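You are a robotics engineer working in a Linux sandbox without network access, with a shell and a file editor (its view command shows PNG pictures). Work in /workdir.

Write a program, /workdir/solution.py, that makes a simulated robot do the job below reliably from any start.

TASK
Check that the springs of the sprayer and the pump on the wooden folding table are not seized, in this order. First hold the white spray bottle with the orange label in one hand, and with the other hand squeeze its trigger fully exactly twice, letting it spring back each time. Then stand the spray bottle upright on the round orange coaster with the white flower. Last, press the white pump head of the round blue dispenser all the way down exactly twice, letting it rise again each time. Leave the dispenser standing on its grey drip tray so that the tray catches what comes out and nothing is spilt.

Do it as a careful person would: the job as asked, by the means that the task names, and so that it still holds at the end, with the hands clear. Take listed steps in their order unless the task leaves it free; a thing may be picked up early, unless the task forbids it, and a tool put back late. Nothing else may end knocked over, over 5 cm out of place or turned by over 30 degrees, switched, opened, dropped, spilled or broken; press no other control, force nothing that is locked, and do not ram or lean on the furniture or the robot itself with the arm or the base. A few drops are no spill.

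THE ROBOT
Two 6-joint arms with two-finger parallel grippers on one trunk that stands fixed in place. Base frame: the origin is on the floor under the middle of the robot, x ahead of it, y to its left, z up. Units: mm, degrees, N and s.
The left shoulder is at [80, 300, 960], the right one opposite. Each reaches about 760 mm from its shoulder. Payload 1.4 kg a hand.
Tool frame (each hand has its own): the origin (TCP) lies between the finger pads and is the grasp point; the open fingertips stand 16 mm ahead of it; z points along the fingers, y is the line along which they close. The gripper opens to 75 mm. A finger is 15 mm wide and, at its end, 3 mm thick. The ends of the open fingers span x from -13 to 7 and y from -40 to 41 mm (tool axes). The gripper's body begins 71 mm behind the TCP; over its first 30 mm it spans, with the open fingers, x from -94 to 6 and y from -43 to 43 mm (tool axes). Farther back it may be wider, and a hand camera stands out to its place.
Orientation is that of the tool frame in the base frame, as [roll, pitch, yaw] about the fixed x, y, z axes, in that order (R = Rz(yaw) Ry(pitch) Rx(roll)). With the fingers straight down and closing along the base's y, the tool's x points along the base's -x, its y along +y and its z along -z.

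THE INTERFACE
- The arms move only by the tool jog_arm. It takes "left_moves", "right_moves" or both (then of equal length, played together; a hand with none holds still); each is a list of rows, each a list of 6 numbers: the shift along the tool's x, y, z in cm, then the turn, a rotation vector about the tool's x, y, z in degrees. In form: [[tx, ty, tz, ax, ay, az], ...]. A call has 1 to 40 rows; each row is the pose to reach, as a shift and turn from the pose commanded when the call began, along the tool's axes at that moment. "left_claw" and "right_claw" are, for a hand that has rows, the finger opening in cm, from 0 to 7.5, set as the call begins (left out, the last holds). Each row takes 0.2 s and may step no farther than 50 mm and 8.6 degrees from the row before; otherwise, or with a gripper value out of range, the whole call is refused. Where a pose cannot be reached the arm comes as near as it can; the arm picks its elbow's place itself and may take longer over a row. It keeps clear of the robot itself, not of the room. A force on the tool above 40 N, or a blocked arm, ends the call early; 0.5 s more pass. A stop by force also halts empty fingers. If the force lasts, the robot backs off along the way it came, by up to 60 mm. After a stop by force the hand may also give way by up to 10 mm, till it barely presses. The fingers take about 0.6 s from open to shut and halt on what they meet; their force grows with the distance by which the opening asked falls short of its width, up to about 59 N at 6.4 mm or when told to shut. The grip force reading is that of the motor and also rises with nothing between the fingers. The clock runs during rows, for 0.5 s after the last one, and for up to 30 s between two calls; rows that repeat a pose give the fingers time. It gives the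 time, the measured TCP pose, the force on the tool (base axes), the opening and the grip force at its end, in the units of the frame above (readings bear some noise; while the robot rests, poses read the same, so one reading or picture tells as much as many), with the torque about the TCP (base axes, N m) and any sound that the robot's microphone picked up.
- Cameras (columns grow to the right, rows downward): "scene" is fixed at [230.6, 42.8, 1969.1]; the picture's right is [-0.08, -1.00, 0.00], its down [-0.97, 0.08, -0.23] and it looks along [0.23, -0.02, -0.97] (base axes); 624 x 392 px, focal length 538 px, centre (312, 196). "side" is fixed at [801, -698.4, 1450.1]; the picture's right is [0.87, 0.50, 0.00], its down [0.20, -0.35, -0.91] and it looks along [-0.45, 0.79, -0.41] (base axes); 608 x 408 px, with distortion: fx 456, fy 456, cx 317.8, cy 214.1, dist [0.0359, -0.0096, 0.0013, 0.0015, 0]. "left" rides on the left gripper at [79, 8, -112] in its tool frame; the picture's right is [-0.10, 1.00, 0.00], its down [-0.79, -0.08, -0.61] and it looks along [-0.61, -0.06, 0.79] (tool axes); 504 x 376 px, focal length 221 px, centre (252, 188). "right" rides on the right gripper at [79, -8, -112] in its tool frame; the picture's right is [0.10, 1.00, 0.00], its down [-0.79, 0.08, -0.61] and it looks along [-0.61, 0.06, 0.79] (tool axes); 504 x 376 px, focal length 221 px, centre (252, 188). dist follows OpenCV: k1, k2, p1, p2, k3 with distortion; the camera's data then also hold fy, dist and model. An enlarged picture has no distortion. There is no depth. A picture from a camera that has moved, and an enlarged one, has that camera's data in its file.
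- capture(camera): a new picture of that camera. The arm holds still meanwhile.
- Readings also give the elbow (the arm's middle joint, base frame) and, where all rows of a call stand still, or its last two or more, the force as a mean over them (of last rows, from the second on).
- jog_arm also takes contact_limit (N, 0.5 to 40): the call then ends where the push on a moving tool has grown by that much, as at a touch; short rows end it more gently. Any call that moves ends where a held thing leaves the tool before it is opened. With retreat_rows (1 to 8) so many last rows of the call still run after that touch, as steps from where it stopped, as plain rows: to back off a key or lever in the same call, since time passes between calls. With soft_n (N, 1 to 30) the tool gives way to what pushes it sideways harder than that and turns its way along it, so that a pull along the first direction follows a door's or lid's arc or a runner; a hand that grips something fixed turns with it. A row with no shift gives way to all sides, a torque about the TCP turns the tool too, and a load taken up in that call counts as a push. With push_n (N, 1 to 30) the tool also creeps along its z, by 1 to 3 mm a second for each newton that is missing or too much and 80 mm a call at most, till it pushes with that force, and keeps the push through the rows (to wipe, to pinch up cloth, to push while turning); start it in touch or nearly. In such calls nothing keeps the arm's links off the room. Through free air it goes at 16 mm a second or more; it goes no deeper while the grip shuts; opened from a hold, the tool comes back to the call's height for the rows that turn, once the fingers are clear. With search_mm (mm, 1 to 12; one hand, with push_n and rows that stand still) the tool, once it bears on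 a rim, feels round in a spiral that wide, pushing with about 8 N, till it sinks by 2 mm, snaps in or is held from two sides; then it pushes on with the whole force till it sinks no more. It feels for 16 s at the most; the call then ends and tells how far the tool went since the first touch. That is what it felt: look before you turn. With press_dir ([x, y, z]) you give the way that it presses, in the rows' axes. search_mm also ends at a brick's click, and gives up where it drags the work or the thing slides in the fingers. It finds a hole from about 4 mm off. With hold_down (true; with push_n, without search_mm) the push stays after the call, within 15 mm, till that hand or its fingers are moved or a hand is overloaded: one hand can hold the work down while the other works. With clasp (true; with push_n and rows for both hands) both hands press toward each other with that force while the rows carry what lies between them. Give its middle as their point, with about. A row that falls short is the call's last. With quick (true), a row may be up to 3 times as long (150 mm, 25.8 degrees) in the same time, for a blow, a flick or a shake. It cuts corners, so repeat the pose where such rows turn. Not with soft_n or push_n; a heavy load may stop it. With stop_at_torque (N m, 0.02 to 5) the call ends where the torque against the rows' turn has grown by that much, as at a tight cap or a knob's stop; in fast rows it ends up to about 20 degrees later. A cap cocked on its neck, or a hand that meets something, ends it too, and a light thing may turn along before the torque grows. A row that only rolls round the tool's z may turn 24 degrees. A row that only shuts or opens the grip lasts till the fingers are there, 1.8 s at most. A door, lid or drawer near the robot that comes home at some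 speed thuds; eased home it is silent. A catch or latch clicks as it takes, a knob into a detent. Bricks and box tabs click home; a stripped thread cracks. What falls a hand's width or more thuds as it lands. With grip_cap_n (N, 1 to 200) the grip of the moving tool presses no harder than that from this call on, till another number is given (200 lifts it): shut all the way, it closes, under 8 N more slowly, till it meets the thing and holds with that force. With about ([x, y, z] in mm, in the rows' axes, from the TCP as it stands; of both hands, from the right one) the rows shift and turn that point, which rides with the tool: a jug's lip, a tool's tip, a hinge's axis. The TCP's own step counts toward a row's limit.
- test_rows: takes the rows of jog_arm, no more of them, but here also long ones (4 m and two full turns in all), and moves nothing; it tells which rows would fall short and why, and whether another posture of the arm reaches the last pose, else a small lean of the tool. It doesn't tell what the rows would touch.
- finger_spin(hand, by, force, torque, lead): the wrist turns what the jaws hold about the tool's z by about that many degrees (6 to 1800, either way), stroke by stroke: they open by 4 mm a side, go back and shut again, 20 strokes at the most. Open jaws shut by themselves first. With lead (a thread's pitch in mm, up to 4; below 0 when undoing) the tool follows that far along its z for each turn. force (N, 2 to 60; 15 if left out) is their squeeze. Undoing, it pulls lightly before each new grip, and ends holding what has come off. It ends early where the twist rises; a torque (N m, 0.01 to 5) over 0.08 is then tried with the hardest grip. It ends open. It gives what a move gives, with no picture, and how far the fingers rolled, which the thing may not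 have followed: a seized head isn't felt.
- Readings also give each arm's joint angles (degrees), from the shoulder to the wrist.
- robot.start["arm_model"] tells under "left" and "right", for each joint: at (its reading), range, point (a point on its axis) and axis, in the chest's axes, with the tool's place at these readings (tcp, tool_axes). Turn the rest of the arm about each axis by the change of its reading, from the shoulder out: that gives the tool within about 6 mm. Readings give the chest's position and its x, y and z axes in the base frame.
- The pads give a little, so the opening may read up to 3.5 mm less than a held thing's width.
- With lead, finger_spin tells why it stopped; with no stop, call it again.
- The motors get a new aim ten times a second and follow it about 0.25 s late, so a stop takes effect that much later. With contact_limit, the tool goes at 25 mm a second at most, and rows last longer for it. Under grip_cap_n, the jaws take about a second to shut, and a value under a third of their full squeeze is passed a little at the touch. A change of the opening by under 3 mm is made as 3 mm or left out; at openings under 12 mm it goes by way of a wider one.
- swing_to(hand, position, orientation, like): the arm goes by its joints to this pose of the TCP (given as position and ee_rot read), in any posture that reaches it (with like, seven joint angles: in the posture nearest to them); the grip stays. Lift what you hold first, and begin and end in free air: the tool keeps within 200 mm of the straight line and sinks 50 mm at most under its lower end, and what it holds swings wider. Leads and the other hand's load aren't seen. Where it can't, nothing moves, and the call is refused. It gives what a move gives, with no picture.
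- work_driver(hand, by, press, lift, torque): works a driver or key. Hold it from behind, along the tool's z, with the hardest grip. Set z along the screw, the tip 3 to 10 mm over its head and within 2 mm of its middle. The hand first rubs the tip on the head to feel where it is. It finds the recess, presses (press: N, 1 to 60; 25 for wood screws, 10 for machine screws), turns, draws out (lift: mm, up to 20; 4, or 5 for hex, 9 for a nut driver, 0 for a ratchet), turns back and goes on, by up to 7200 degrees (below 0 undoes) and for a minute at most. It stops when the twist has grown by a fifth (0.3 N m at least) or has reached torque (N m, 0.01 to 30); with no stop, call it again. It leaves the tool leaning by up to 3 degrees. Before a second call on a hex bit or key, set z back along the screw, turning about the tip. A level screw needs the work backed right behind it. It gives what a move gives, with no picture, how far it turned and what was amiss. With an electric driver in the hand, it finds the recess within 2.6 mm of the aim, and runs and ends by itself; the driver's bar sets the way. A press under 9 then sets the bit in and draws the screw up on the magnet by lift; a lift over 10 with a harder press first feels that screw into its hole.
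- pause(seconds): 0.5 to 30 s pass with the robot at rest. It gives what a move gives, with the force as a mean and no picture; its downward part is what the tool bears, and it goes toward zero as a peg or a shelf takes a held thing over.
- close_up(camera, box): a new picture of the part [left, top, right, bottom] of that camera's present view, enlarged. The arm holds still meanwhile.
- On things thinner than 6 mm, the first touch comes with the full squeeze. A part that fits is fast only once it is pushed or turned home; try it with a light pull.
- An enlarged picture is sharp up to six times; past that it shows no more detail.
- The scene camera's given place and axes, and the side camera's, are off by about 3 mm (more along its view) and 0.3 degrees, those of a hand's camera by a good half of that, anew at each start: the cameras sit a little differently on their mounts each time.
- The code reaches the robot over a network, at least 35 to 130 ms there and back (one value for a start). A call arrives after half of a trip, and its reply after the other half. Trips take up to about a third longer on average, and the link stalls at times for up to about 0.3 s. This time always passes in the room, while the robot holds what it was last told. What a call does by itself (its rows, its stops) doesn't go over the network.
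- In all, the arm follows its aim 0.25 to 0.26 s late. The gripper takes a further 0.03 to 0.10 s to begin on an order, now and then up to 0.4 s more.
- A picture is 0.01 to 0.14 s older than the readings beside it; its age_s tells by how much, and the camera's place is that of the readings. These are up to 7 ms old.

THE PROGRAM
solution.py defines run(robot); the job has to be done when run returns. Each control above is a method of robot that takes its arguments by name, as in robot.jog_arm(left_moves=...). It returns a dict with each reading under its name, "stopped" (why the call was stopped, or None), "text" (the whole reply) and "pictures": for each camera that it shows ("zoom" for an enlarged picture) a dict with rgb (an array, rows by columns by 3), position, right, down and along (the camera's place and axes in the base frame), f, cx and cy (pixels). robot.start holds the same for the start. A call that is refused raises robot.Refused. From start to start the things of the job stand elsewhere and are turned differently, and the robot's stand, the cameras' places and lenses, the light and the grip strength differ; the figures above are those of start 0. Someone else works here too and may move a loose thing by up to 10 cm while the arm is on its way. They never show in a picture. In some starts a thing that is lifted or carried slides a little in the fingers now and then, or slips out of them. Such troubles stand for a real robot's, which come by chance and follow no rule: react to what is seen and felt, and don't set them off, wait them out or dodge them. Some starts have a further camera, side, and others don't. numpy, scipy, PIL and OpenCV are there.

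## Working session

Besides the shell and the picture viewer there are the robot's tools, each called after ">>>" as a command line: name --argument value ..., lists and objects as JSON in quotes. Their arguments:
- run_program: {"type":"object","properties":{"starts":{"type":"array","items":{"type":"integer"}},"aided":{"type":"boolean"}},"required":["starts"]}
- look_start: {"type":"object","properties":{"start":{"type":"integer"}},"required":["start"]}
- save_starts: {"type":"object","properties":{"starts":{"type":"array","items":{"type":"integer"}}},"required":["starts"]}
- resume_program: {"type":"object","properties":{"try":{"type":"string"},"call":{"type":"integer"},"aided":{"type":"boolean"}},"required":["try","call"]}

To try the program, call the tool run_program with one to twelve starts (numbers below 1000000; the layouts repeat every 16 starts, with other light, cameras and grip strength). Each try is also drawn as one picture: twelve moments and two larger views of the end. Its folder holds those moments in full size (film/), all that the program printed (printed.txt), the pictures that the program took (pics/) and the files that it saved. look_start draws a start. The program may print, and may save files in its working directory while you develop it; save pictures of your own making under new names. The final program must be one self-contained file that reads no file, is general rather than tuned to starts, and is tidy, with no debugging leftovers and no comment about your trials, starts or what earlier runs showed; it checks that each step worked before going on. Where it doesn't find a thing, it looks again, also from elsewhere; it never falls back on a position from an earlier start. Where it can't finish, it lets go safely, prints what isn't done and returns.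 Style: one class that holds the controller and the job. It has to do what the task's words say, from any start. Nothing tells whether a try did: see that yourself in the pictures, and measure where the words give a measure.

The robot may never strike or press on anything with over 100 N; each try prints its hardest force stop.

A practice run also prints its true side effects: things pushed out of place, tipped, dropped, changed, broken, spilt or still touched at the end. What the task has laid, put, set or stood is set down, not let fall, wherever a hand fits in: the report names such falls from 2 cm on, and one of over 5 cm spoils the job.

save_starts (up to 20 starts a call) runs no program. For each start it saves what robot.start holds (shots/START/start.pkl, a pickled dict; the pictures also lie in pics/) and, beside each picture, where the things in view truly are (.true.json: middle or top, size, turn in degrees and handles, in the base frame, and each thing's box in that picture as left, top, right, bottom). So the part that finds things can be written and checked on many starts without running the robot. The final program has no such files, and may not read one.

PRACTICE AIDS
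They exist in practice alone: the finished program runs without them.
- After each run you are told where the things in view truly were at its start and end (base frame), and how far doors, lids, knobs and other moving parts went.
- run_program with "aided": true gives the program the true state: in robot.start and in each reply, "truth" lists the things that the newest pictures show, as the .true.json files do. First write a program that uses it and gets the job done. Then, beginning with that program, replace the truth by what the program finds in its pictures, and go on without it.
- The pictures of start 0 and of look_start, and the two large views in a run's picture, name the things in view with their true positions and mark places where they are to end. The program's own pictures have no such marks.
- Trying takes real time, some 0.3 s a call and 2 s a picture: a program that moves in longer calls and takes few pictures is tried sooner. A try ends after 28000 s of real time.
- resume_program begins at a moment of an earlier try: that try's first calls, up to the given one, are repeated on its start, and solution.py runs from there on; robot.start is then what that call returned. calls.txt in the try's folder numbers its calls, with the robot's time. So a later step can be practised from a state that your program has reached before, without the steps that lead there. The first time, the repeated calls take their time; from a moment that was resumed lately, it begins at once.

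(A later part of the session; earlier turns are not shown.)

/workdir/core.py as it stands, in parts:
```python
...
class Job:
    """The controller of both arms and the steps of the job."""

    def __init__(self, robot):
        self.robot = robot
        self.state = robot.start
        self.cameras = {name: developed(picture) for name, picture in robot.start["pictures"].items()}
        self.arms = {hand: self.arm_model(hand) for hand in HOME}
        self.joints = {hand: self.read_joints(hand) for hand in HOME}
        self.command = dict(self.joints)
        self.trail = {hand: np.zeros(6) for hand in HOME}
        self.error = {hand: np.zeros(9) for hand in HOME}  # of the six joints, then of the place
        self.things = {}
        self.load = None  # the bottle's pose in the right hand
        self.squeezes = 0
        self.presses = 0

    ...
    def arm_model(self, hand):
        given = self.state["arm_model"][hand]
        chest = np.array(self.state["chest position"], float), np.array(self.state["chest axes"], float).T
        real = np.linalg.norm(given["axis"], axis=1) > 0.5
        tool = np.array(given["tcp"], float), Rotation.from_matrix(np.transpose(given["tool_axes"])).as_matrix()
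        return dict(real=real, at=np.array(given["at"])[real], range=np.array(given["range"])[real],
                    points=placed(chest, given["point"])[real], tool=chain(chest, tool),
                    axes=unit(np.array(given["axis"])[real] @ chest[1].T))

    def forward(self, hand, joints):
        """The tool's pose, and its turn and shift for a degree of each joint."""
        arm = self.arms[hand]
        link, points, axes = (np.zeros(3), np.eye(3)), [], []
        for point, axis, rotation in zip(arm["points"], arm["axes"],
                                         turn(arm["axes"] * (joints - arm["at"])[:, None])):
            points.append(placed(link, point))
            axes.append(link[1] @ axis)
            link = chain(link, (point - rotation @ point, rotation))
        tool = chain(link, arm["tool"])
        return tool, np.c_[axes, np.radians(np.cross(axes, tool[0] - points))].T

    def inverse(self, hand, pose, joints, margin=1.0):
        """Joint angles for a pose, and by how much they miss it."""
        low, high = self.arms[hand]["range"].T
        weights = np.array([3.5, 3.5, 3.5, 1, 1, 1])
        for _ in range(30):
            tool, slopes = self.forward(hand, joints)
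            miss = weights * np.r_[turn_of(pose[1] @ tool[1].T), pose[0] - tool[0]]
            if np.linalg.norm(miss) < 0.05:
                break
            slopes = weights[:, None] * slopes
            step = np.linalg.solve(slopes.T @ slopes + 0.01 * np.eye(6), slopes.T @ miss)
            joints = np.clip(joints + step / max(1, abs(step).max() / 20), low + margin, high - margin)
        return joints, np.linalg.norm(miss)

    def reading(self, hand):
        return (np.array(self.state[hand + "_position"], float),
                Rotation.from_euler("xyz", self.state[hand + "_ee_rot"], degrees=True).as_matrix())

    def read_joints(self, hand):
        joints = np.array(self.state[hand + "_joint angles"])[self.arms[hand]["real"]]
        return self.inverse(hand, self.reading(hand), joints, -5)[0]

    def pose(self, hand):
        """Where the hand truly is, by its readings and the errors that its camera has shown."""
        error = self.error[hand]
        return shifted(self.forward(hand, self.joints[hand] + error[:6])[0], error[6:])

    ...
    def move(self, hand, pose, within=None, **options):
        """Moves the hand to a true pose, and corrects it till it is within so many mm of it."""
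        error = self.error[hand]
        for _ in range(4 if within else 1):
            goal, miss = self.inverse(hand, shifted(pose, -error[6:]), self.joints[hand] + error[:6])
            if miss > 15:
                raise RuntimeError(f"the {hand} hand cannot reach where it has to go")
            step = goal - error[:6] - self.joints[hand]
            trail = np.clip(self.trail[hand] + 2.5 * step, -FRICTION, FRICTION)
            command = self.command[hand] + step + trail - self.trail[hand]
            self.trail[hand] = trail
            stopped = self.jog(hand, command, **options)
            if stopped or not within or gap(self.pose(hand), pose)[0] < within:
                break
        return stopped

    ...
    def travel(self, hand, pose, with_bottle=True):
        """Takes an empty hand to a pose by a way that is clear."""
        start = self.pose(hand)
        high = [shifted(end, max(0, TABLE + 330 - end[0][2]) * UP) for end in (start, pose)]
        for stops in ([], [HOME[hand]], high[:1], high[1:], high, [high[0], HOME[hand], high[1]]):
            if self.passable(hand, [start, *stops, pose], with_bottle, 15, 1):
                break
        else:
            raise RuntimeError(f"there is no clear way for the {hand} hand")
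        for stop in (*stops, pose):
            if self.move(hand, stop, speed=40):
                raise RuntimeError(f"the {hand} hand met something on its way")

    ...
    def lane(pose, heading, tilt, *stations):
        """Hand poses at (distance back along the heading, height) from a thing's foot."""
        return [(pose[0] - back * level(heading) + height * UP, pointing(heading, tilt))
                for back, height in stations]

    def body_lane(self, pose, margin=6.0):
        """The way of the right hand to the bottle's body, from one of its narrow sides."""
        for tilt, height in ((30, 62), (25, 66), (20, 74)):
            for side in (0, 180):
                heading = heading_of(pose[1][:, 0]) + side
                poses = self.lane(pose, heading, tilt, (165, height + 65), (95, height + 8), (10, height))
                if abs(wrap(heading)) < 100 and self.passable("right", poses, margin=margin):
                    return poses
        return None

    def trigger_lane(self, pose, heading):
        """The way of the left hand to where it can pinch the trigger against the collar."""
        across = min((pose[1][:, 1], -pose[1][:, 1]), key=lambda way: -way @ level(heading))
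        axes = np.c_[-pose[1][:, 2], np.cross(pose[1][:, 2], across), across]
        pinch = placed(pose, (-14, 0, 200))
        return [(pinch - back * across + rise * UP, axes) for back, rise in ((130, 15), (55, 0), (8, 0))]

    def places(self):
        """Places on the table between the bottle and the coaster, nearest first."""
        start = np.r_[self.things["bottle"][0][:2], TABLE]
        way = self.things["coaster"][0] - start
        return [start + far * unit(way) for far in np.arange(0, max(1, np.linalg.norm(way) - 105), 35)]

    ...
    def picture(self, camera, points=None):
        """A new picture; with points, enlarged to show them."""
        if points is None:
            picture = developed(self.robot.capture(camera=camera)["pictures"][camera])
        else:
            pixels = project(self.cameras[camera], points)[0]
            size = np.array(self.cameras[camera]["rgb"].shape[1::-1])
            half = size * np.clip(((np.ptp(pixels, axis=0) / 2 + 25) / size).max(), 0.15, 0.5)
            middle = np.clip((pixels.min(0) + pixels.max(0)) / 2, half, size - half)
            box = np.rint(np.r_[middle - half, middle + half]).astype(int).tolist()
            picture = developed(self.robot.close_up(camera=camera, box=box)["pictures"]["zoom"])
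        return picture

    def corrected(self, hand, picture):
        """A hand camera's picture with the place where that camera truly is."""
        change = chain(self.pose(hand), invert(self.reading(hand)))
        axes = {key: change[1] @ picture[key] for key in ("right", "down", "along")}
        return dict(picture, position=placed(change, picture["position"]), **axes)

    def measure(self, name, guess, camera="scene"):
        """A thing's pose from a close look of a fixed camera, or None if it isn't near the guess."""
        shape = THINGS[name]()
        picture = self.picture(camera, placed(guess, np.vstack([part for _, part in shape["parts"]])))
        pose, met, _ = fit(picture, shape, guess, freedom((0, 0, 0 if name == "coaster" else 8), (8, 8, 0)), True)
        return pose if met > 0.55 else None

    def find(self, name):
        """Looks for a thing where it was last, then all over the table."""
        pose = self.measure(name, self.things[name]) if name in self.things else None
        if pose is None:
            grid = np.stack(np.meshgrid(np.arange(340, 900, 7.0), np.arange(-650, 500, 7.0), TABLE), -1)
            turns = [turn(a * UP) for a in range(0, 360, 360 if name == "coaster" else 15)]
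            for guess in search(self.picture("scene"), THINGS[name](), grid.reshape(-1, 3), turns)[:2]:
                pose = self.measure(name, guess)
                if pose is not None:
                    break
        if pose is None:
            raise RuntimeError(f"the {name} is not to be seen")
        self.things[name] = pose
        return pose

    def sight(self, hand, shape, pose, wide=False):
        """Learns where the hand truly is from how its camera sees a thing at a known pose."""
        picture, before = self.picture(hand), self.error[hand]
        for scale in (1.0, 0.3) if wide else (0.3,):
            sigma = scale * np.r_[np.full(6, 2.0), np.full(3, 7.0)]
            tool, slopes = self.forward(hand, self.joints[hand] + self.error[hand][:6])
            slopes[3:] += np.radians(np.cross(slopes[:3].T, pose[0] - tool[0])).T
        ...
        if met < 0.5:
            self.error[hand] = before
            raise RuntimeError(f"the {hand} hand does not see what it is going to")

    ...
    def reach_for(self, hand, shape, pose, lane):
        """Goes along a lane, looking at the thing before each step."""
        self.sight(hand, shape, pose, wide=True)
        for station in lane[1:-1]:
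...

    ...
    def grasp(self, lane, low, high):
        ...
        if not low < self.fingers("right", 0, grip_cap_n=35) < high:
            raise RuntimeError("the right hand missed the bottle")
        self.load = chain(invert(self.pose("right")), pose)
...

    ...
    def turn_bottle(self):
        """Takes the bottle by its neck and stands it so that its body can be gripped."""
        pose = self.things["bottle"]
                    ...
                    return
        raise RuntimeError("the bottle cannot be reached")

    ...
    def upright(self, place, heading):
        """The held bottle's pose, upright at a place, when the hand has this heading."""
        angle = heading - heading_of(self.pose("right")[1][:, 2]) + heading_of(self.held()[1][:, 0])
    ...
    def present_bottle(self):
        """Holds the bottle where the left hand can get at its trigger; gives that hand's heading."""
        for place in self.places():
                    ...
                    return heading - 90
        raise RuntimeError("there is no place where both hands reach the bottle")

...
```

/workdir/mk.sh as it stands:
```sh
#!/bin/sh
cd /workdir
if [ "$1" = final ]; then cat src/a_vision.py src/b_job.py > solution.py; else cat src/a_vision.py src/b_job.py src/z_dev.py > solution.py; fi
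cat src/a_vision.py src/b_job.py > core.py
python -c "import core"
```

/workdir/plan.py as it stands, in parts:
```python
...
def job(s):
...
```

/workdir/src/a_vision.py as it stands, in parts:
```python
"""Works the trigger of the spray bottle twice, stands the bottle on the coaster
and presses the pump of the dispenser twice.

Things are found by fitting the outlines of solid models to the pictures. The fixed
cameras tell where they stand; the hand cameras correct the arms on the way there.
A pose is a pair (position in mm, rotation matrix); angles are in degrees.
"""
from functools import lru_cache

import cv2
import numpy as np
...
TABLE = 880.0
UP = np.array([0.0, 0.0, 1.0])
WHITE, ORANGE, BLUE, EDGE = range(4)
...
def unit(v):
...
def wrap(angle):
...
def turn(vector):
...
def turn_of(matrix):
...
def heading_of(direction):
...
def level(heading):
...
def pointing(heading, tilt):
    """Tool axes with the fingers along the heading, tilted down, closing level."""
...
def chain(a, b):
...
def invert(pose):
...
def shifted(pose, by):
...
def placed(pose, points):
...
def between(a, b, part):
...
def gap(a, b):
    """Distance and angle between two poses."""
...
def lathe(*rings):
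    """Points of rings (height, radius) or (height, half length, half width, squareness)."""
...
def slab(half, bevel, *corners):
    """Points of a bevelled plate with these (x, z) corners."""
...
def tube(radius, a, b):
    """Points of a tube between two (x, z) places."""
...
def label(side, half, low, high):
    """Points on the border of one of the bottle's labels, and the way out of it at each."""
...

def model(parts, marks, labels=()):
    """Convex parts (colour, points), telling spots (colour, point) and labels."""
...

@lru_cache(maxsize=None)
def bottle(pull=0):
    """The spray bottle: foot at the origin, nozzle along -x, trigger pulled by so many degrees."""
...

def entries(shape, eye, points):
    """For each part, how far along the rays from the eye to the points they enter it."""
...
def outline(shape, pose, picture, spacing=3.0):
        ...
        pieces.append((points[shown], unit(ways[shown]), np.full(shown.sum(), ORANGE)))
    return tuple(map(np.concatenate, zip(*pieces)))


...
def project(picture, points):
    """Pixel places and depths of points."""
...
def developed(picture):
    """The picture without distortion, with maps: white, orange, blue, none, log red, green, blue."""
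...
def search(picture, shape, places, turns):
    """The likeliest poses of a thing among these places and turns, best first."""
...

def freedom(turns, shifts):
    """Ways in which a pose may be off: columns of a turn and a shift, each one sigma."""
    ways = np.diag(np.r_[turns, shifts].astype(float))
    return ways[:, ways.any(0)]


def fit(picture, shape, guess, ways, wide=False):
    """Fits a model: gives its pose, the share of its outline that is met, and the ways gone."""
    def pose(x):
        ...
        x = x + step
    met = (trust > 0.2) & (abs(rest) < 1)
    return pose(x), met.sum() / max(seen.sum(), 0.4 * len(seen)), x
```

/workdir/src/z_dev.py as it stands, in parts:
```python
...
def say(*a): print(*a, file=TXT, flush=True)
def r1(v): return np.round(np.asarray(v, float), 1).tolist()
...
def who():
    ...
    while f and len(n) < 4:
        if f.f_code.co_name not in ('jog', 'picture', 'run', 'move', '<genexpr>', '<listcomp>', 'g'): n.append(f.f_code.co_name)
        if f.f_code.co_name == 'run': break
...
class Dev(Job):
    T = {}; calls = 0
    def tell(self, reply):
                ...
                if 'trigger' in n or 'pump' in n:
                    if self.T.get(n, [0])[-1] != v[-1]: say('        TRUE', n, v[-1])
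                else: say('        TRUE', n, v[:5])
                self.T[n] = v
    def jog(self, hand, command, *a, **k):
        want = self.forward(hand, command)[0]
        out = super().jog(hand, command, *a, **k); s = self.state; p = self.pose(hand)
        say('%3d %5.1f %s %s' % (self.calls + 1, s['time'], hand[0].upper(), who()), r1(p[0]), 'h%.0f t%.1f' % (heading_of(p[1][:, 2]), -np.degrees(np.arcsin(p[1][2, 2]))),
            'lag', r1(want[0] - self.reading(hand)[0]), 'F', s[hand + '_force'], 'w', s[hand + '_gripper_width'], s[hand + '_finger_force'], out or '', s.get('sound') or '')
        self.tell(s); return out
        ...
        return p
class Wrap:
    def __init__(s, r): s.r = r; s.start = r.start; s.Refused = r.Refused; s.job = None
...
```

View /workdir/pics/a.png

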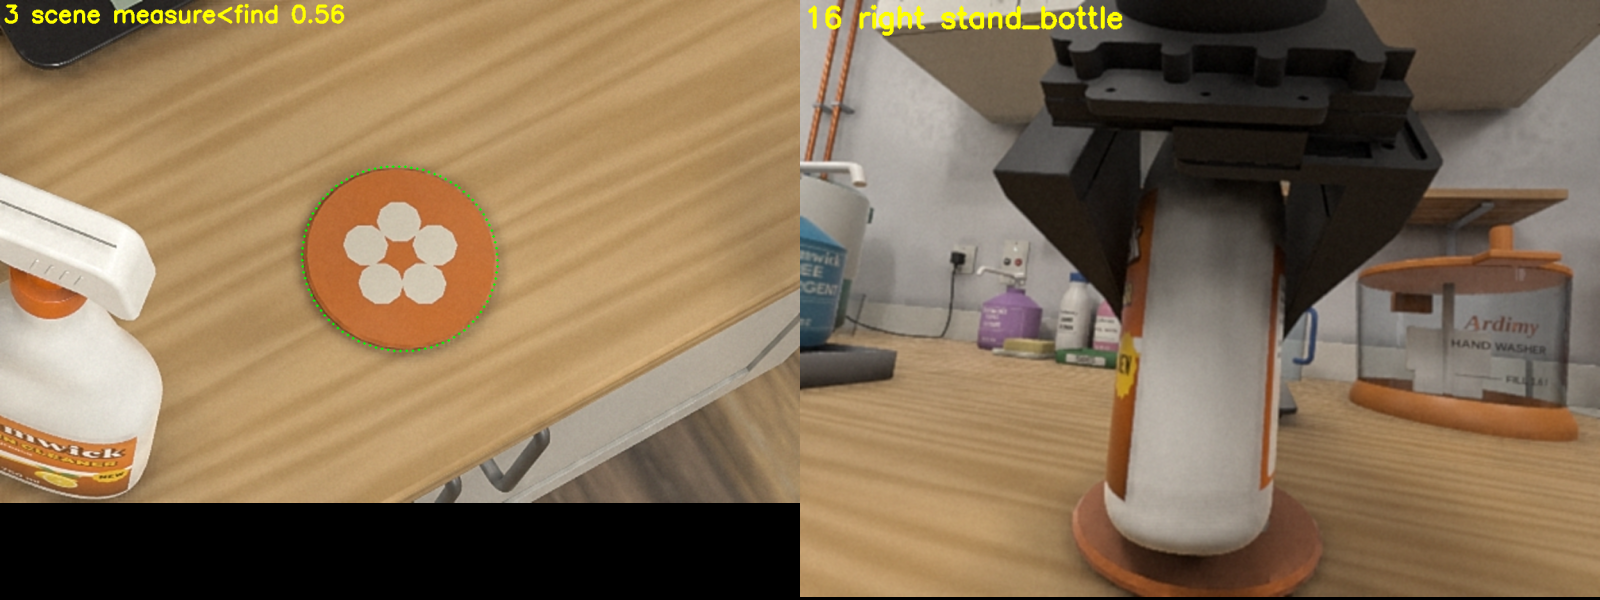

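```bash
cd /workdir/src && python - <<'E'
s=open('a_vision.py').read()
def rep(a,b):
    global s
    assert s.count(a)==1,(a,s.count(a)); s=s.replace(a,b)
rep('''def model(parts, marks, labels=()):''','''def model(parts, marks=(), labels=()):''')
a=s.index('@lru_cache(maxsize=None)\ndef bottle'); b=s.index('def entries')
s=s[:a]+'''def bottle_model():
    """The spray bottle and its trigger alone: foot at the origin, nozzle along -x."""
    rings = [(0, 48.7, 27.7, 2.71), (5, 53, 29, 2.71), (100, 53, 29, 2.71), (110, 49.5, 27, 2.71),
             (120, 44.7, 24.3, 2.5), (140, 34.3, 21, 2.3), (160, 23.6, 20.5, 2.1),
             (172, 17.1, 16.9, 2), (181, 13.8), (206.4, 13.8)]
    trigger = [(ORANGE, slab(6.8, 1, (-39.6, 247), (-31, 244), (-39.7, 217.8), (-47.1, 218.8))),
               (ORANGE, slab(6.8, 1, (-47.1, 219.8), (-39.7, 219.8), (-38.6, 199.1), (-43.9, 199.1)))]
    parts = [(EDGE, lathe(*rings[:3])), (WHITE, lathe(*rings[2:6])), (WHITE, lathe(*rings[5:8])),
             (WHITE, lathe(*rings[7:9])), (WHITE, lathe(*rings[8:])),
             (ORANGE, lathe((206.4, 16.5), (223.8, 16.5), (225.8, 14.5))),
             (ORANGE, lathe((225.8, 11), (238, 11))),
             (WHITE, slab(12.1, 2.5, (-44.2, 246.8), (-44.2, 266), (-42.2, 268), (24, 264.3),
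                          (29.3, 262), (34, 252), (17, 235), (-11, 236.7))),
             (WHITE, slab(12.1, 2.5, (33, 255), (39.9, 231), (38.4, 225.3), (34.4, 224.3), (15, 236))),
             (ORANGE, slab(7.8, 1, (-57.8, 250.1), (-57.8, 265.2), (-44.2, 265.2), (-44.2, 250.1)))]
    marks = [(WHITE, (0, 0, 130)), (WHITE, (0, 0, 262)), (ORANGE, (-48, 0, 255))]
    labels = [label(-1, 49.1, 8.3, 97.1), label(1, 45.3, 14.9, 84.5)]
    return model(parts + trigger, marks, labels), model(parts), model(trigger)


def dispenser_model():
    """The dispenser on its tray, its body and its pump head: origin on the table, spout along x."""
    body = [(BLUE, lathe((30, 55.9), (37.5, 62), (129.6, 62), (160.9, 19.9))),
            (BLUE, lathe((160.9, 19.9), (169.8, 19.9)))]
    stem = [(WHITE, lathe((169.8, 6), (194.8, 6)))]
    head = [(WHITE, lathe((194.8, 20), (203, 20), (205, 18))), (WHITE, tube(4.8, (18, 198.9), (103.8, 197.7))),
            (WHITE, tube(4.8, (103.8, 197.7), (112.3, 182.9)))]
    marks = [(BLUE, (0, 0, 100)), (BLUE, (0, 0, 135)), (WHITE, (0, 0, 200)), (WHITE, (70, 0, 199))]
    return model(body + stem + head, marks), model(body), model(head)


BOTTLE, BOTTLE_BODY, TRIGGER = bottle_model()
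DISPENSER, DISPENSER_BODY, PUMP_HEAD = dispenser_model()
COASTER = model([(ORANGE, lathe((0, 47.5), (4.5, 47.5)))],
                [(WHITE, (0, 15, 5))] + [(ORANGE, 40 * level(a) + 5 * UP) for a in range(0, 360, 90)])
THINGS = {"bottle": BOTTLE, "coaster": COASTER, "dispenser": DISPENSER}
TRIGGER_PIVOT = np.array([-33.0, 0.0, 248.0])
PUMP_TOP, PUMP_STROKE = 205.0, 18.0


'''+s[b:]
rep('from functools import lru_cache\n\n','')
rep('''    return tuple(map(np.concatenate, zip(*pieces)))
''','''    points, ways, colours = map(np.concatenate, zip(*pieces))
    shown = np.ones(len(points), bool)
    for other, where in picture.get("covers", ()):
        inward = invert(where)
        rays = placed(inward, picture["position"]), placed(chain(inward, pose), points + 1.5 * ways)
        shown &= entries(other, *rays).min(0) > 1
    return points[shown], ways[shown], colours[shown]
''')
rep('''    ways = np.diag(np.r_[turns, shifts].astype(float))
    return ways[:, ways.any(0)]
''','''    ways = np.diag(np.r_[turns, shifts].astype(float))
    if frame is not None:
        ways = np.vstack([frame[1] @ ways[:3], frame[1] @ ways[3:]])
        ways[3:] += np.radians(np.cross(ways[:3].T, pose[0] - frame[0])).T
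    return ways[:, ways.any(0)]
''')
rep('''def freedom(turns, shifts):
    """Ways in which a pose may be off: columns of a turn and a shift, each one sigma."""''','''def freedom(turns, shifts, pose=None, frame=None):
    """Ways in which a pose may be off, about and along a frame's axes: columns of one sigma each."""''')
rep('abs(rest) < 1)','abs(rest) < 1.3)')
open('a_vision.py','w').write(s)
E
cat > b_job.py <<'E'


# ---------------------------------------------------------------- the robot and the job

# Boxes (low corner, high corner) that hold an open hand, in its tool frame.
HAND = np.array([((-20, -46, -5), (7, 46, 16)), ((-52, -60, -40), (7, 60, -5)),
                 ((-94, -72, -100), (7, 72, -40)), ((-94, -46, -270), (7, 46, -100)),
                 ((0, -32, -145), (104, 32, -95))], float)
FINGERTIP = np.array([7.0, 0.0, 14.0])
STIFFNESS = np.radians([80, 80, 80, 10, 10, 10])  # N m for a degree of each joint
FRICTION = np.array([0.2, 0.22, 0.42, 0.42, 0.25, 0.28])  # degrees by which each joint trails
MOST_LAG = 196.0  # an arm that is farther from its command counts as blocked
EASY_JOINTS = np.array([0.0, 40.0, 90.0, -20.0, 90.0, 0.0])
HOME = {"left": (np.array([340.0, 340.0, 1120.0]), pointing(0, 20)),
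        "right": (np.array([340.0, -340.0, 1120.0]), pointing(0, 20))}
OPEN = 7.5
CARRY = 18.0  # height at which the bottle travels


class Job:
    """The controller of both arms and the steps of the job."""

    def __init__(self, robot):
        self.robot = robot
        self.state = robot.start
        self.cameras = {name: developed(picture) for name, picture in robot.start["pictures"].items()}
        self.arms = {hand: self.arm_model(hand) for hand in HOME}
        self.joints = {hand: self.read_joints(hand) for hand in HOME}
        self.command = dict(self.joints)
        self.trail = {hand: np.zeros(6) for hand in HOME}
        self.error = {hand: np.zeros(9) for hand in HOME}  # of the six joints, then of the place
        self.things = {}
        self.load = None  # the bottle's pose in the right hand
        self.squeezes = 0
        self.presses = 0

    # ------------------------------------------------------------ kinematics

    def arm_model(self, hand):
        given = self.state["arm_model"][hand]
        chest = np.array(self.state["chest position"], float), np.array(self.state["chest axes"], float).T
        real = np.linalg.norm(given["axis"], axis=1) > 0.5
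        tool = np.array(given["tcp"], float), Rotation.from_matrix(np.transpose(given["tool_axes"])).as_matrix()
        return dict(real=real, at=np.array(given["at"])[real], range=np.array(given["range"])[real],
                    points=placed(chest, given["point"])[real], tool=chain(chest, tool),
                    axes=unit(np.array(given["axis"])[real] @ chest[1].T))

    def forward(self, hand, joints):
        """The tool's pose, and its turn and shift for a degree of each joint."""
        arm = self.arms[hand]
        link, points, axes = (np.zeros(3), np.eye(3)), [], []
        for point, axis, rotation in zip(arm["points"], arm["axes"],
                                         turn(arm["axes"] * (joints - arm["at"])[:, None])):
            points.append(placed(link, point))
            axes.append(link[1] @ axis)
            link = chain(link, (point - rotation @ point, rotation))
        tool = chain(link, arm["tool"])
        return tool, np.c_[axes, np.radians(np.cross(axes, tool[0] - points))].T

    def inverse(self, hand, pose, joints, margin=1.0):
        """Joint angles for a pose, and by how much they miss it."""
        low, high = self.arms[hand]["range"].T
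        weights = np.array([3.5, 3.5, 3.5, 1, 1, 1])
        for _ in range(30):
            tool, slopes = self.forward(hand, joints)
            miss = weights * np.r_[turn_of(pose[1] @ tool[1].T), pose[0] - tool[0]]
            if np.linalg.norm(miss) < 0.05:
                break
            slopes = weights[:, None] * slopes
            step = np.linalg.solve(slopes.T @ slopes + 0.01 * np.eye(6), slopes.T @ miss)
            joints = np.clip(joints + step / max(1, abs(step).max() / 20), low + margin, high - margin)
        return joints, np.linalg.norm(miss)

    def give(self, hand, joints):
        """How far the command has to lead the soft joints to bear a newton at the fingertips."""
        tool, slopes = self.forward(hand, joints)
        levers = np.degrees(slopes[5]) + np.cross(slopes[:3].T, tool[1] @ FINGERTIP)[:, 2]
        return levers / 1000 / STIFFNESS

    def borne(self, hand):
        """The weight that the hand bears; below zero, how hard it presses down."""
        give = self.give(hand, self.joints[hand])
        return (self.command[hand] - self.joints[hand] - self.trail[hand]) @ give / (give @ give)

    def reading(self, hand):
        return (np.array(self.state[hand + "_position"], float),
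                Rotation.from_euler("xyz", self.state[hand + "_ee_rot"], degrees=True).as_matrix())

    def read_joints(self, hand):
        joints = np.array(self.state[hand + "_joint angles"])[self.arms[hand]["real"]]
        return self.inverse(hand, self.reading(hand), joints, -5)[0]

    def pose(self, hand):
        """Where the hand truly is, by its readings and the errors that its camera has shown."""
        error = self.error[hand]
        return shifted(self.forward(hand, self.joints[hand] + error[:6])[0], error[6:])

    def heading(self, hand):
        return heading_of(self.pose(hand)[1][:, 2])

    def width(self, hand):
        return self.state[hand + "_gripper_width"]

    # ------------------------------------------------------------ motion

    def jog(self, hand, commands, claw=None, **options):
        """Takes one arm's command through these joint angles; tells why it was stopped, if it was."""
        start = invert(self.forward(hand, self.command[hand])[0])
        poses = [chain(start, self.forward(hand, joints)[0]) for joints in commands]
        options[hand + "_moves"] = [np.r_[shift / 10, turn_of(rotation)].tolist() for shift, rotation in poses]
        if claw is not None:
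            options[hand + "_claw"] = claw
        self.state = self.robot.jog_arm(**options)
        self.joints = {side: self.read_joints(side) for side in HOME}
        self.command[hand] = commands[-1]
        if self.state["stopped"]:
            self.command[hand], self.trail[hand] = self.joints[hand], np.zeros(6)
        return self.state["stopped"]

    def glide(self, hand, pose, speed, force):
        """One straight move to a true pose, leading the joints by their friction and their load."""
        error, joints, start = self.error[hand], self.joints[hand], self.pose(hand)
        before = self.borne(hand)
        after = before if force is None else force
        distance, angle = gap(start, pose)
        count = int(max(distance / speed, 6 * angle / speed, abs(after - before) / 2.5)) + 1
        path, gives = [joints], [self.give(hand, joints) * before]
        for part in np.arange(1, count + 1) / count:
            goal, miss = self.inverse(hand, shifted(between(start, pose, part), -error[6:]), path[-1] + error[:6])
            if miss > 20:
                raise RuntimeError(f"the {hand} hand cannot reach where it has to go")
            path.append(goal - error[:6])
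            gives.append(self.give(hand, path[-1]) * (before + part * (after - before)))
        rest = self.command[hand] - joints - gives[0]
        trail = np.clip(self.trail[hand] + 2.5 * (path[-1] - joints), -FRICTION, FRICTION)
        rest_after = trail + (rest - self.trail[hand] if force is None else 0)
        self.trail[hand] = trail
        commands = np.add(path, gives) + np.linspace(rest, rest_after, count + 1)
        rows = []
        for a, b in zip(commands, commands[1:]):
            distance, angle = gap(self.forward(hand, a)[0], self.forward(hand, b)[0])
            rows += list(np.linspace(a, b, int(max(distance / 46, angle / 8)) + 2)[1:])
        for first in range(0, len(rows), 40):
            if self.jog(hand, rows[first:first + 40]):
                raise RuntimeError(f"the {hand} arm was stopped: {self.state['stopped']}")

    def move(self, hand, pose, within=None, speed=30.0, force=None):
        """Moves to a true pose, bearing a force if one is given, and corrects till it is within so many mm."""
        self.glide(hand, pose, speed, force)
        for _ in range(3 if within else 0):
            if gap(self.pose(hand), pose)[0] < within:
                break
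            self.glide(hand, pose, speed, None)

    def fingers(self, hand, opening, **options):
        self.jog(hand, [self.command[hand]] * 5, opening, **options)
        return self.width(hand)

    # ------------------------------------------------------------ planning

    def hindrances(self, names):
        """Points on the things that a hand has to keep clear of."""
        points = [np.zeros((1, 3))]
        if "dispenser" in names:
            wall = lathe(*[(z, 62) for z in range(30, 140, 25)], (165, 25), (PUMP_TOP, 20))
            spout = [(x, 0, PUMP_TOP) for x in range(0, 120, 10)]
            tray = [(x, y, 30) for x in range(-65, 116, 20) for y in (-60, -30, 0, 30, 60)]
            points.append(placed(self.things["dispenser"], np.vstack([wall, spout, tray])))
        if "bottle" in names:
            points += [placed(self.things["bottle"], part) for _, part in BOTTLE["parts"]]
        return np.vstack(points)

    def room(self, hand, poses, names=("dispenser",), margin=6.0):
        """The least room that the hand has on straight ways through these poses; none if out of reach."""
        points, joints, least = self.hindrances(names), EASY_JOINTS, np.inf
        steps = [poses[0]]
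        for a, b in zip(poses, poses[1:]):
            distance, angle = gap(a, b)
            count = int(max(distance, 4 * angle) / 40) + 1
            steps += [between(a, b, (i + 1) / count) for i in range(count)]
        for pose in steps:
            local = placed(invert(pose), points)[:, None]
            least = min(least, np.linalg.norm(local - local.clip(HAND[:, 0], HAND[:, 1]), axis=-1).min())
            joints, miss = self.inverse(hand, pose, joints, margin)
            if miss > 1 or least == 0:
                return 0.0
        return least

    def travel(self, hand, pose):
        """Takes an empty hand to a pose by a way that is clear."""
        start = self.pose(hand)
        high = [shifted(end, max(0, TABLE + 330 - end[0][2]) * UP) for end in (start, pose)]
        routes = [[], [HOME[hand]], high[:1], high[1:], high, [high[0], HOME[hand], high[1]]]
        rooms = [min(30, self.room(hand, [start, *stops, pose], self.things, -3)) for stops in routes]
        if max(rooms) == 0:
            raise RuntimeError(f"there is no clear way for the {hand} hand")
        for stop in (*routes[np.argmax(rooms)], pose):
            self.move(hand, stop, speed=40)

    @staticmethod
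    def lane(pose, heading, tilt, *stations):
        """Hand poses at (distance back along the heading, height) from a thing's foot."""
        return [(pose[0] - back * level(heading) + height * UP, pointing(heading, tilt))
                for back, height in stations]

    def body_lane(self, pose, margin=6.0, room=20.0):
        """The way of the right hand to the bottle's body, from one of its narrow sides."""
        for tilt, height in ((30, 62), (25, 66), (20, 74)):
            for side in (0, 180):
                heading = heading_of(pose[1][:, 0]) + side
                poses = self.lane(pose, heading, tilt, (165, height + 65), (95, height + 6), (11, height))
                if abs(wrap(heading)) < 100 and self.room("right", poses, margin=margin) > room:
                    return poses
        return None

    @staticmethod
    def trigger_lane(pose, heading):
        """The way of the left hand to where it can pinch the trigger against the collar."""
        across = max((pose[1][:, 1], -pose[1][:, 1]), key=lambda way: way @ level(heading))
        axes = np.c_[-pose[1][:, 2], np.cross(pose[1][:, 2], across), across]
        pinch = placed(pose, (-14, 0, 200))
        return [(pinch - back * across + rise * UP, axes) for back, rise in ((130, 15), (50, 0), (8, 0))]

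    def strength(self, joints):
        """How hard the left hand can press down in a posture before its arm counts as blocked."""
        force, tool = 20.0, self.forward("left", joints)[0]
        for _ in range(3):
            force *= MOST_LAG / gap(tool, self.forward("left", joints - force * self.give("left", joints))[0])[0]
        return force

    def pump_lane(self, pose):
        """The way of the left fingertips to the pump head, in a posture that can press hard."""
        spout, choices = heading_of(pose[1][:, 0]), []
        for heading in range(-70, 40, 10):
            for tilt in (8, 15, 22, 30) if abs(wrap(heading - spout)) < 115 else ():
                hands = self.lane(pose, heading, tilt, (115, PUMP_TOP + 35), (50, PUMP_TOP + 22),
                                  (0, PUMP_TOP + 12), (0, PUMP_TOP - 35))
                hands = [shifted(hand, -hand[1] @ FINGERTIP) for hand in hands]
                if self.room("left", hands, ("bottle",), 12) > 25:
                    force = self.strength(self.inverse("left", hands[-1], EASY_JOINTS)[0])
                    choices.append((min(force, 26) - 0.02 * abs(heading + 20) - 0.02 * abs(tilt - 18), hands[:3]))
        if not choices:
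            raise RuntimeError("the pump cannot be reached")
        return max(choices, key=lambda choice: choice[0])[1]

    def places(self):
        """Places on the table between the bottle and the coaster, nearest first."""
        start = np.r_[self.things["bottle"][0][:2], TABLE]
        way = self.things["coaster"][0] - start
        return [start + far * unit(way) for far in np.arange(0, max(1, np.linalg.norm(way) - 105), 35)]

    # ------------------------------------------------------------ seeing

    def picture(self, camera, points=None):
        """A new picture; with points, enlarged to show them."""
        if points is None:
            return developed(self.robot.capture(camera=camera)["pictures"][camera])
        pixels = project(self.cameras[camera], points)[0]
        size = np.array(self.cameras[camera]["rgb"].shape[1::-1])
        half = size * np.clip(((np.ptp(pixels, axis=0) / 2 + 25) / size).max(), 0.15, 0.5)
        middle = np.clip((pixels.min(0) + pixels.max(0)) / 2, half, size - half)
        box = np.rint(np.r_[middle - half, middle + half]).astype(int).tolist()
        return developed(self.robot.close_up(camera=camera, box=box)["pictures"]["zoom"])

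    def corrected(self, hand, picture):
        """A hand camera's picture with the place where that camera truly is."""
        change = chain(self.pose(hand), invert(self.reading(hand)))
        axes = {key: change[1] @ picture[key] for key in ("right", "down", "along")}
        return dict(picture, position=placed(change, picture["position"]), **axes)

    def measure(self, name, guess, camera="scene"):
        """A thing's pose from a close look of a fixed camera, or None if it isn't near the guess."""
        shape = THINGS[name]
        picture = self.picture(camera, placed(guess, np.vstack([part for _, part in shape["parts"]])))
        if name == "coaster" and "bottle" in self.things:
            picture["covers"] = [(BOTTLE, self.things["bottle"])]
        pose, met, _ = fit(picture, shape, guess, freedom((0, 0, 0 if name == "coaster" else 8), (8, 8, 0)), True)
        return pose if met > 0.55 else None

    def find(self, name):
        """Looks for a thing where it was last, then all over the table."""
        pose = self.measure(name, self.things[name]) if name in self.things else None
        if pose is None:
            grid = np.stack(np.meshgrid(np.arange(340, 900, 7.0), np.arange(-650, 500, 7.0), TABLE), -1)
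            turns = [turn(a * UP) for a in range(0, 360, 360 if name == "coaster" else 15)]
            for guess in search(self.picture("scene"), THINGS[name], grid.reshape(-1, 3), turns)[:2]:
                pose = self.measure(name, guess)
                if pose is not None:
                    break
        if pose is None:
            raise RuntimeError(f"the {name} is not to be seen")
        self.things[name] = pose
        return pose

    def confirm(self, name):
        """Makes sure that a thing still stands where it was seen."""
        known = self.things[name]
        if max(np.divide(gap(known, self.find(name)), (8, 4))) > 1:
            raise RuntimeError(f"the {name} has been moved")

    def sight(self, hand, shape, pose, wide=False, picture=None):
        """Learns where the hand truly is from how its camera sees a thing at a known pose."""
        picture, before = picture or self.picture(hand), self.error[hand]
        for scale in (1.0, 0.3) if wide else (0.3,):
            sigma = scale * np.r_[np.full(6, 2.0), np.full(3, 7.0)]
            tool, slopes = self.forward(hand, self.joints[hand] + self.error[hand][:6])
            slopes[3:] += np.radians(np.cross(slopes[:3].T, pose[0] - tool[0])).T
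            ways = -np.c_[slopes, np.eye(6)[:, 3:]] * sigma
            _, met, gone = fit(self.corrected(hand, picture), shape, pose, ways, True)
            self.error[hand] = self.error[hand] + sigma * gone
        if met < 0.5:
            self.error[hand] = before
            raise RuntimeError(f"the {hand} hand does not see what it is going to")
        return self.corrected(hand, picture)

    def reach_for(self, hand, shape, pose, lane):
        """Goes along a lane, looking at the thing before each step."""
        self.sight(hand, shape, pose, wide=True)
        self.move(hand, lane[1], 4)
        self.sight(hand, shape, pose)
        self.move(hand, lane[1], 2.5)
        self.move(hand, lane[2], 2.5, speed=15)

    def withdraw(self, hand):
        """Backs an empty hand straight away from what it was at."""
        self.move(hand, shifted(self.pose(hand), -95 * level(self.heading(hand))), speed=20)

    # ------------------------------------------------------------ the bottle

    def held(self):
        return chain(self.pose("right"), self.load)

    def carry(self, pose, within=None, speed=20.0, force=None):
        self.move("right", chain(pose, invert(self.load)), within, speed, force)

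    def look_in_hand(self):
        """Sees how the bottle now sits in the right hand."""
        picture = self.picture("right")
        ways = freedom((1, 4, 1), (5, 1, 5), self.held(), self.pose("right"))
        pose, met, _ = fit(self.corrected("right", picture), BOTTLE, self.held(), ways, True)
        if met < 0.5:
            raise RuntimeError("the bottle is not in the right hand as it was")
        self.load = chain(invert(self.pose("right")), pose)
        return picture

    def grasp(self, lane, opening, low, high):
        """Takes the bottle at the end of a lane, where it is between low and high thick, and lifts it."""
        pose = self.things["bottle"]
        self.fingers("right", opening)
        self.travel("right", lane[0])
        self.confirm("bottle")
        self.reach_for("right", BOTTLE, pose, lane)
        if not low < self.fingers("right", 0, grip_cap_n=35) < high:
            raise RuntimeError("the right hand missed the bottle")
        self.load = chain(invert(self.pose("right")), pose)
        self.sight("right", BOTTLE, pose)
        self.load = chain(invert(self.pose("right")), pose)
        self.carry(shifted(pose, CARRY * UP), 4, force=5)
        self.look_in_hand()

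    def set_down(self, pose, opening):
        """Lowers the bottle, hands its weight over, lets go and backs away."""
        self.carry(pose, speed=8)
        weight = self.borne("right")
        for part in (0.65, 0.3, 0):
            place = np.r_[pose[0][:2], min(pose[0][2], self.held()[0][2])]
            self.carry((place, pose[1]), force=part * weight)
        self.things["bottle"], self.load = (np.r_[self.held()[0][:2], pose[0][2]], pose[1]), None
        self.move("right", self.pose("right"), force=0)
        self.fingers("right", opening)
        self.withdraw("right")

    def turn_bottle(self):
        """Takes the bottle by its neck and stands it so that its body can be gripped."""
        pose = self.things["bottle"]
        heading = min((wrap(heading_of(pose[1][:, 1]) + side) for side in (0, 180)), key=lambda a: abs(a - 20))
        stations = (130, 205), (55, 194), (5, 192)
        lane = self.lane(pose, heading, 10, *stations)
        for place in self.places():
            for angle in sorted(range(-90, 91, 10), key=abs):
                goal = place, turn(angle * UP) @ pose[1]
                way_out = self.lane(goal, heading + angle, 10, *stations)[::-1]
                if self.body_lane(goal, 18, 40) and self.room("right", lane + way_out) > 20:
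                    self.grasp(lane, 5.0, 20, 38)
                    self.carry(shifted(goal, CARRY * UP))
                    self.set_down(goal, 5.0)
                    self.travel("right", HOME["right"])
                    return
        raise RuntimeError("the bottle cannot be reached")

    def take_bottle(self):
        if self.body_lane(self.things["bottle"]) is None:
            self.turn_bottle()
        lane = self.body_lane(self.find("bottle"))
        if lane is None:
            raise RuntimeError("the bottle has not turned as it should")
        self.grasp(lane, OPEN, 48, 64)

    def upright(self, place, heading):
        """The held bottle's pose, upright at a place, when the hand has this heading."""
        return place, turn((heading - self.heading("right") + heading_of(self.held()[1][:, 0])) * UP)

    def present_bottle(self):
        """Holds the bottle where the left hand can get at its trigger; gives that hand's heading."""
        for place in self.places():
            for heading in (55, 45, 65, 35, 75, 25):
                pose = self.upright(place + CARRY * UP, heading)
                if (self.room("right", [chain(pose, invert(self.load))], margin=10) > 25
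                        and self.room("left", self.trigger_lane(pose, heading - 90), margin=10) > 35):
                    self.carry(pose, 4)
                    return heading - 90
        raise RuntimeError("there is no place where both hands reach the bottle")

    def trigger_pull(self, pose):
        """By how many degrees the left camera sees the trigger pulled."""
        picture = self.sight("left", BOTTLE_BODY, pose)
        picture["covers"] = [(BOTTLE_BODY, pose)]
        pivot = chain(pose, (TRIGGER_PIVOT, np.eye(3)))
        halfway = chain(pivot, chain((np.zeros(3), turn([0, -10, 0])), (-TRIGGER_PIVOT, np.eye(3))))
        _, met, gone = fit(picture, TRIGGER, halfway, freedom((0, 10, 0), (0, 0, 0), halfway, pivot), True)
        return 10 - 10 * gone[0]

    def work_trigger(self):
        heading = self.present_bottle()
        self.look_in_hand()
        pose = self.things["bottle"] = self.held()
        lane = self.trigger_lane(pose, heading)
        self.fingers("left", OPEN)
        self.travel("left", lane[0])
        self.reach_for("left", BOTTLE, pose, lane)
        while self.squeezes < 2:
            self.trigger_pull(pose)
            self.fingers("left", 0, grip_cap_n=38)
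            self.trigger_pull(pose)
            self.fingers("left", OPEN)
            self.squeezes += 1
        self.trigger_pull(pose)
        self.withdraw("left")
        self.travel("left", HOME["left"])

    def stand_bottle(self):
        coaster = self.things["coaster"]
        radial = heading_of(coaster[0] - self.arms["right"]["points"][0])
        goal = self.upright(coaster[0] + 5 * UP, radial)
        self.carry(shifted(goal, CARRY * UP - 30 * level(radial)), 6, 25)
        picture = self.look_in_hand()
        picture["covers"] = [(BOTTLE, self.held())]
        self.sight("right", COASTER, coaster, True, picture)
        self.carry(shifted(goal, 12 * UP), 3)
        self.set_down(goal, OPEN)
        self.travel("right", HOME["right"])
        self.find("bottle")
        self.find("coaster")

    # ------------------------------------------------------------ the pump

    def pump_depth(self, pose):
        """By how many mm the left camera sees the pump head pressed down."""
        picture = self.sight("left", DISPENSER_BODY, pose)
        head, met, _ = fit(picture, PUMP_HEAD, shifted(pose, -9 * UP), freedom((0, 0, 1), (0.7, 0.7, 8)), True)
        return pose[0][2] - head[0][2]

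    def work_pump(self):
        pose = self.find("dispenser")
        lane = self.pump_lane(pose)
        self.fingers("left", 0)
        self.error["left"][6:] = 0
        self.travel("left", lane[0])
        self.confirm("dispenser")
        self.reach_for("left", DISPENSER, pose, lane)
        while self.presses < 2:
            self.pump_depth(pose)
            self.move("left", lane[2], 2.5)
            force, depth = 0, 0
            most = self.strength(self.joints["left"])
            while force < most and depth < 17.5:
                force = min(most, force + 4)
                self.move("left", shifted(lane[2], -(12 + min(18, depth + 4)) * UP), force=-force)
                depth = self.pump_depth(pose)
            self.move("left", lane[2], force=0)
            self.presses += 1
        self.pump_depth(pose)
        self.move("left", lane[0])
        self.travel("left", HOME["left"])

    # ------------------------------------------------------------ the whole job

    def run(self):
        for hand in HOME:
            self.move(hand, shifted(self.pose(hand), (-10, 0, 110)), speed=40)
            self.move(hand, HOME[hand], speed=45)
        for name in THINGS:
            self.find(name)
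        self.take_bottle()
        self.work_trigger()
        self.stand_bottle()
        self.work_pump()


def run(robot):
    Job(robot).run()
E
python - <<'E'
s=open('z_dev.py').read()
s=s.replace("want = self.forward(hand, command)[0]","want = self.forward(hand, command[-1])[0]")
s=s.replace("'lag', r1(want[0] - self.reading(hand)[0]), 'F', s[hand + '_force'],","'b%.1f' % self.borne(hand), 'F', np.round(s[hand + '_force']).astype(int).tolist(),")
s=s.replace("('jog', 'picture', 'run', 'move',","('jog', 'picture', 'run', 'move', 'glide', 'carry', 'work', 'attempt',").replace("n[:3]","n[:2]")
s=s.replace("class Wrap:","""    def trigger_pull(self, *a):
        v = super().trigger_pull(*a); say('      PULL', r1(v), 'true', self.T.get('stain spray trigger', [0])[-1]); return v
    def pump_depth(self, *a):
        v = super().pump_depth(*a); say('      DEPTH', r1(v), 'true', self.T.get('detergent pump', [0])[-1], 'b%.1f' % self.borne('left'), 'most %.1f' % self.strength(self.joints['left'])); return v
class Wrap:""")
s=s.replace("""                    if self.T.get(n, [0])[-1] != v[-1]: say('        TRUE', n, v[-1])
                else: say('        TRUE', n, v[:5])
                self.T[n] = v""","""                    if abs((self.T.get(n, [0])[-1] or 0) - (v[-1] or 0)) > 1.5: say('        TRUE', n, v[-1])
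                elif n not in self.S or np.abs(np.subtract(self.S[n], v[:5])).max() > 2: say('        TRUE', n[:14], v[:5]); self.S[n] = v[:5]
                self.T[n] = v""").replace("T = {}; calls = 0","T = {}; S = {}; calls = 0")
open('z_dev.py','w').write(s)
E
cd .. && ./mk.sh && python - <<'E'
from plan import *
for s in range(16):
    j=job(s); j.things['bottle']=j.things['coaster']; t=time.time(); l=j.pump_lane(j.things['dispenser']); q=j.inverse('left',l[2],EASY_JOINTS)[0]
    print(s,round(heading_of(l[0][1][:,2])),round(np.degrees(np.arcsin(l[0][1][2,2]))),q.round(),round(j.strength(q),1),round(time.time()-t,2))
E
```

```text
0 -40 -30 [  1.  19.  69.  38.  57. -22.] 27.7 0.25
1 -60 -22 [  1.  42.  38.  49.  37. -32.] 27.8 0.26
2 -60 -8 [  3.  44.  50.  10.  34. -12.] 22.2 0.25
3 -60 -22 [  4.  41.  40.  45.  40. -29.] 26.6 0.24
4 -50 -22 [ -5.  33.  54.  38.  41. -28.] 26.9 0.27
5 -40 -30 [  2.  16.  73.  37.  58. -21.] 27.6 0.26
6 -50 -30 [  7.  23.  64.  42.  54. -25.] 28.4 0.28
7 -40 -30 [  2.  11.  80.  35.  58. -21.] 28.4 0.25
8 -40 -8 [-5. 46. 48.  8. 45. -8.] 18.9 0.26
9 -40 -30 [ -2.  20.  68.  40.  54. -24.] 28.5 0.27
10 -50 -22 [ -2.  21.  73.  30.  43. -25.] 27.4 0.27
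11 -50 -22 [ -7.  34.  52.  40.  39. -30.] 27.4 0.26
12 -50 -30 [  6.  30.  53.  46.  53. -25.] 27.6 0.24
13 -60 -8 [ -2.  45.  48.  14.  29. -15.] 24.0 0.28
14 -50 -30 [  7.  27.  58.  43.  53. -25.] 28.0 0.27
15 -50 -30 [  6.  31.  52.  46.  53. -25.] 27.5 0.27
```

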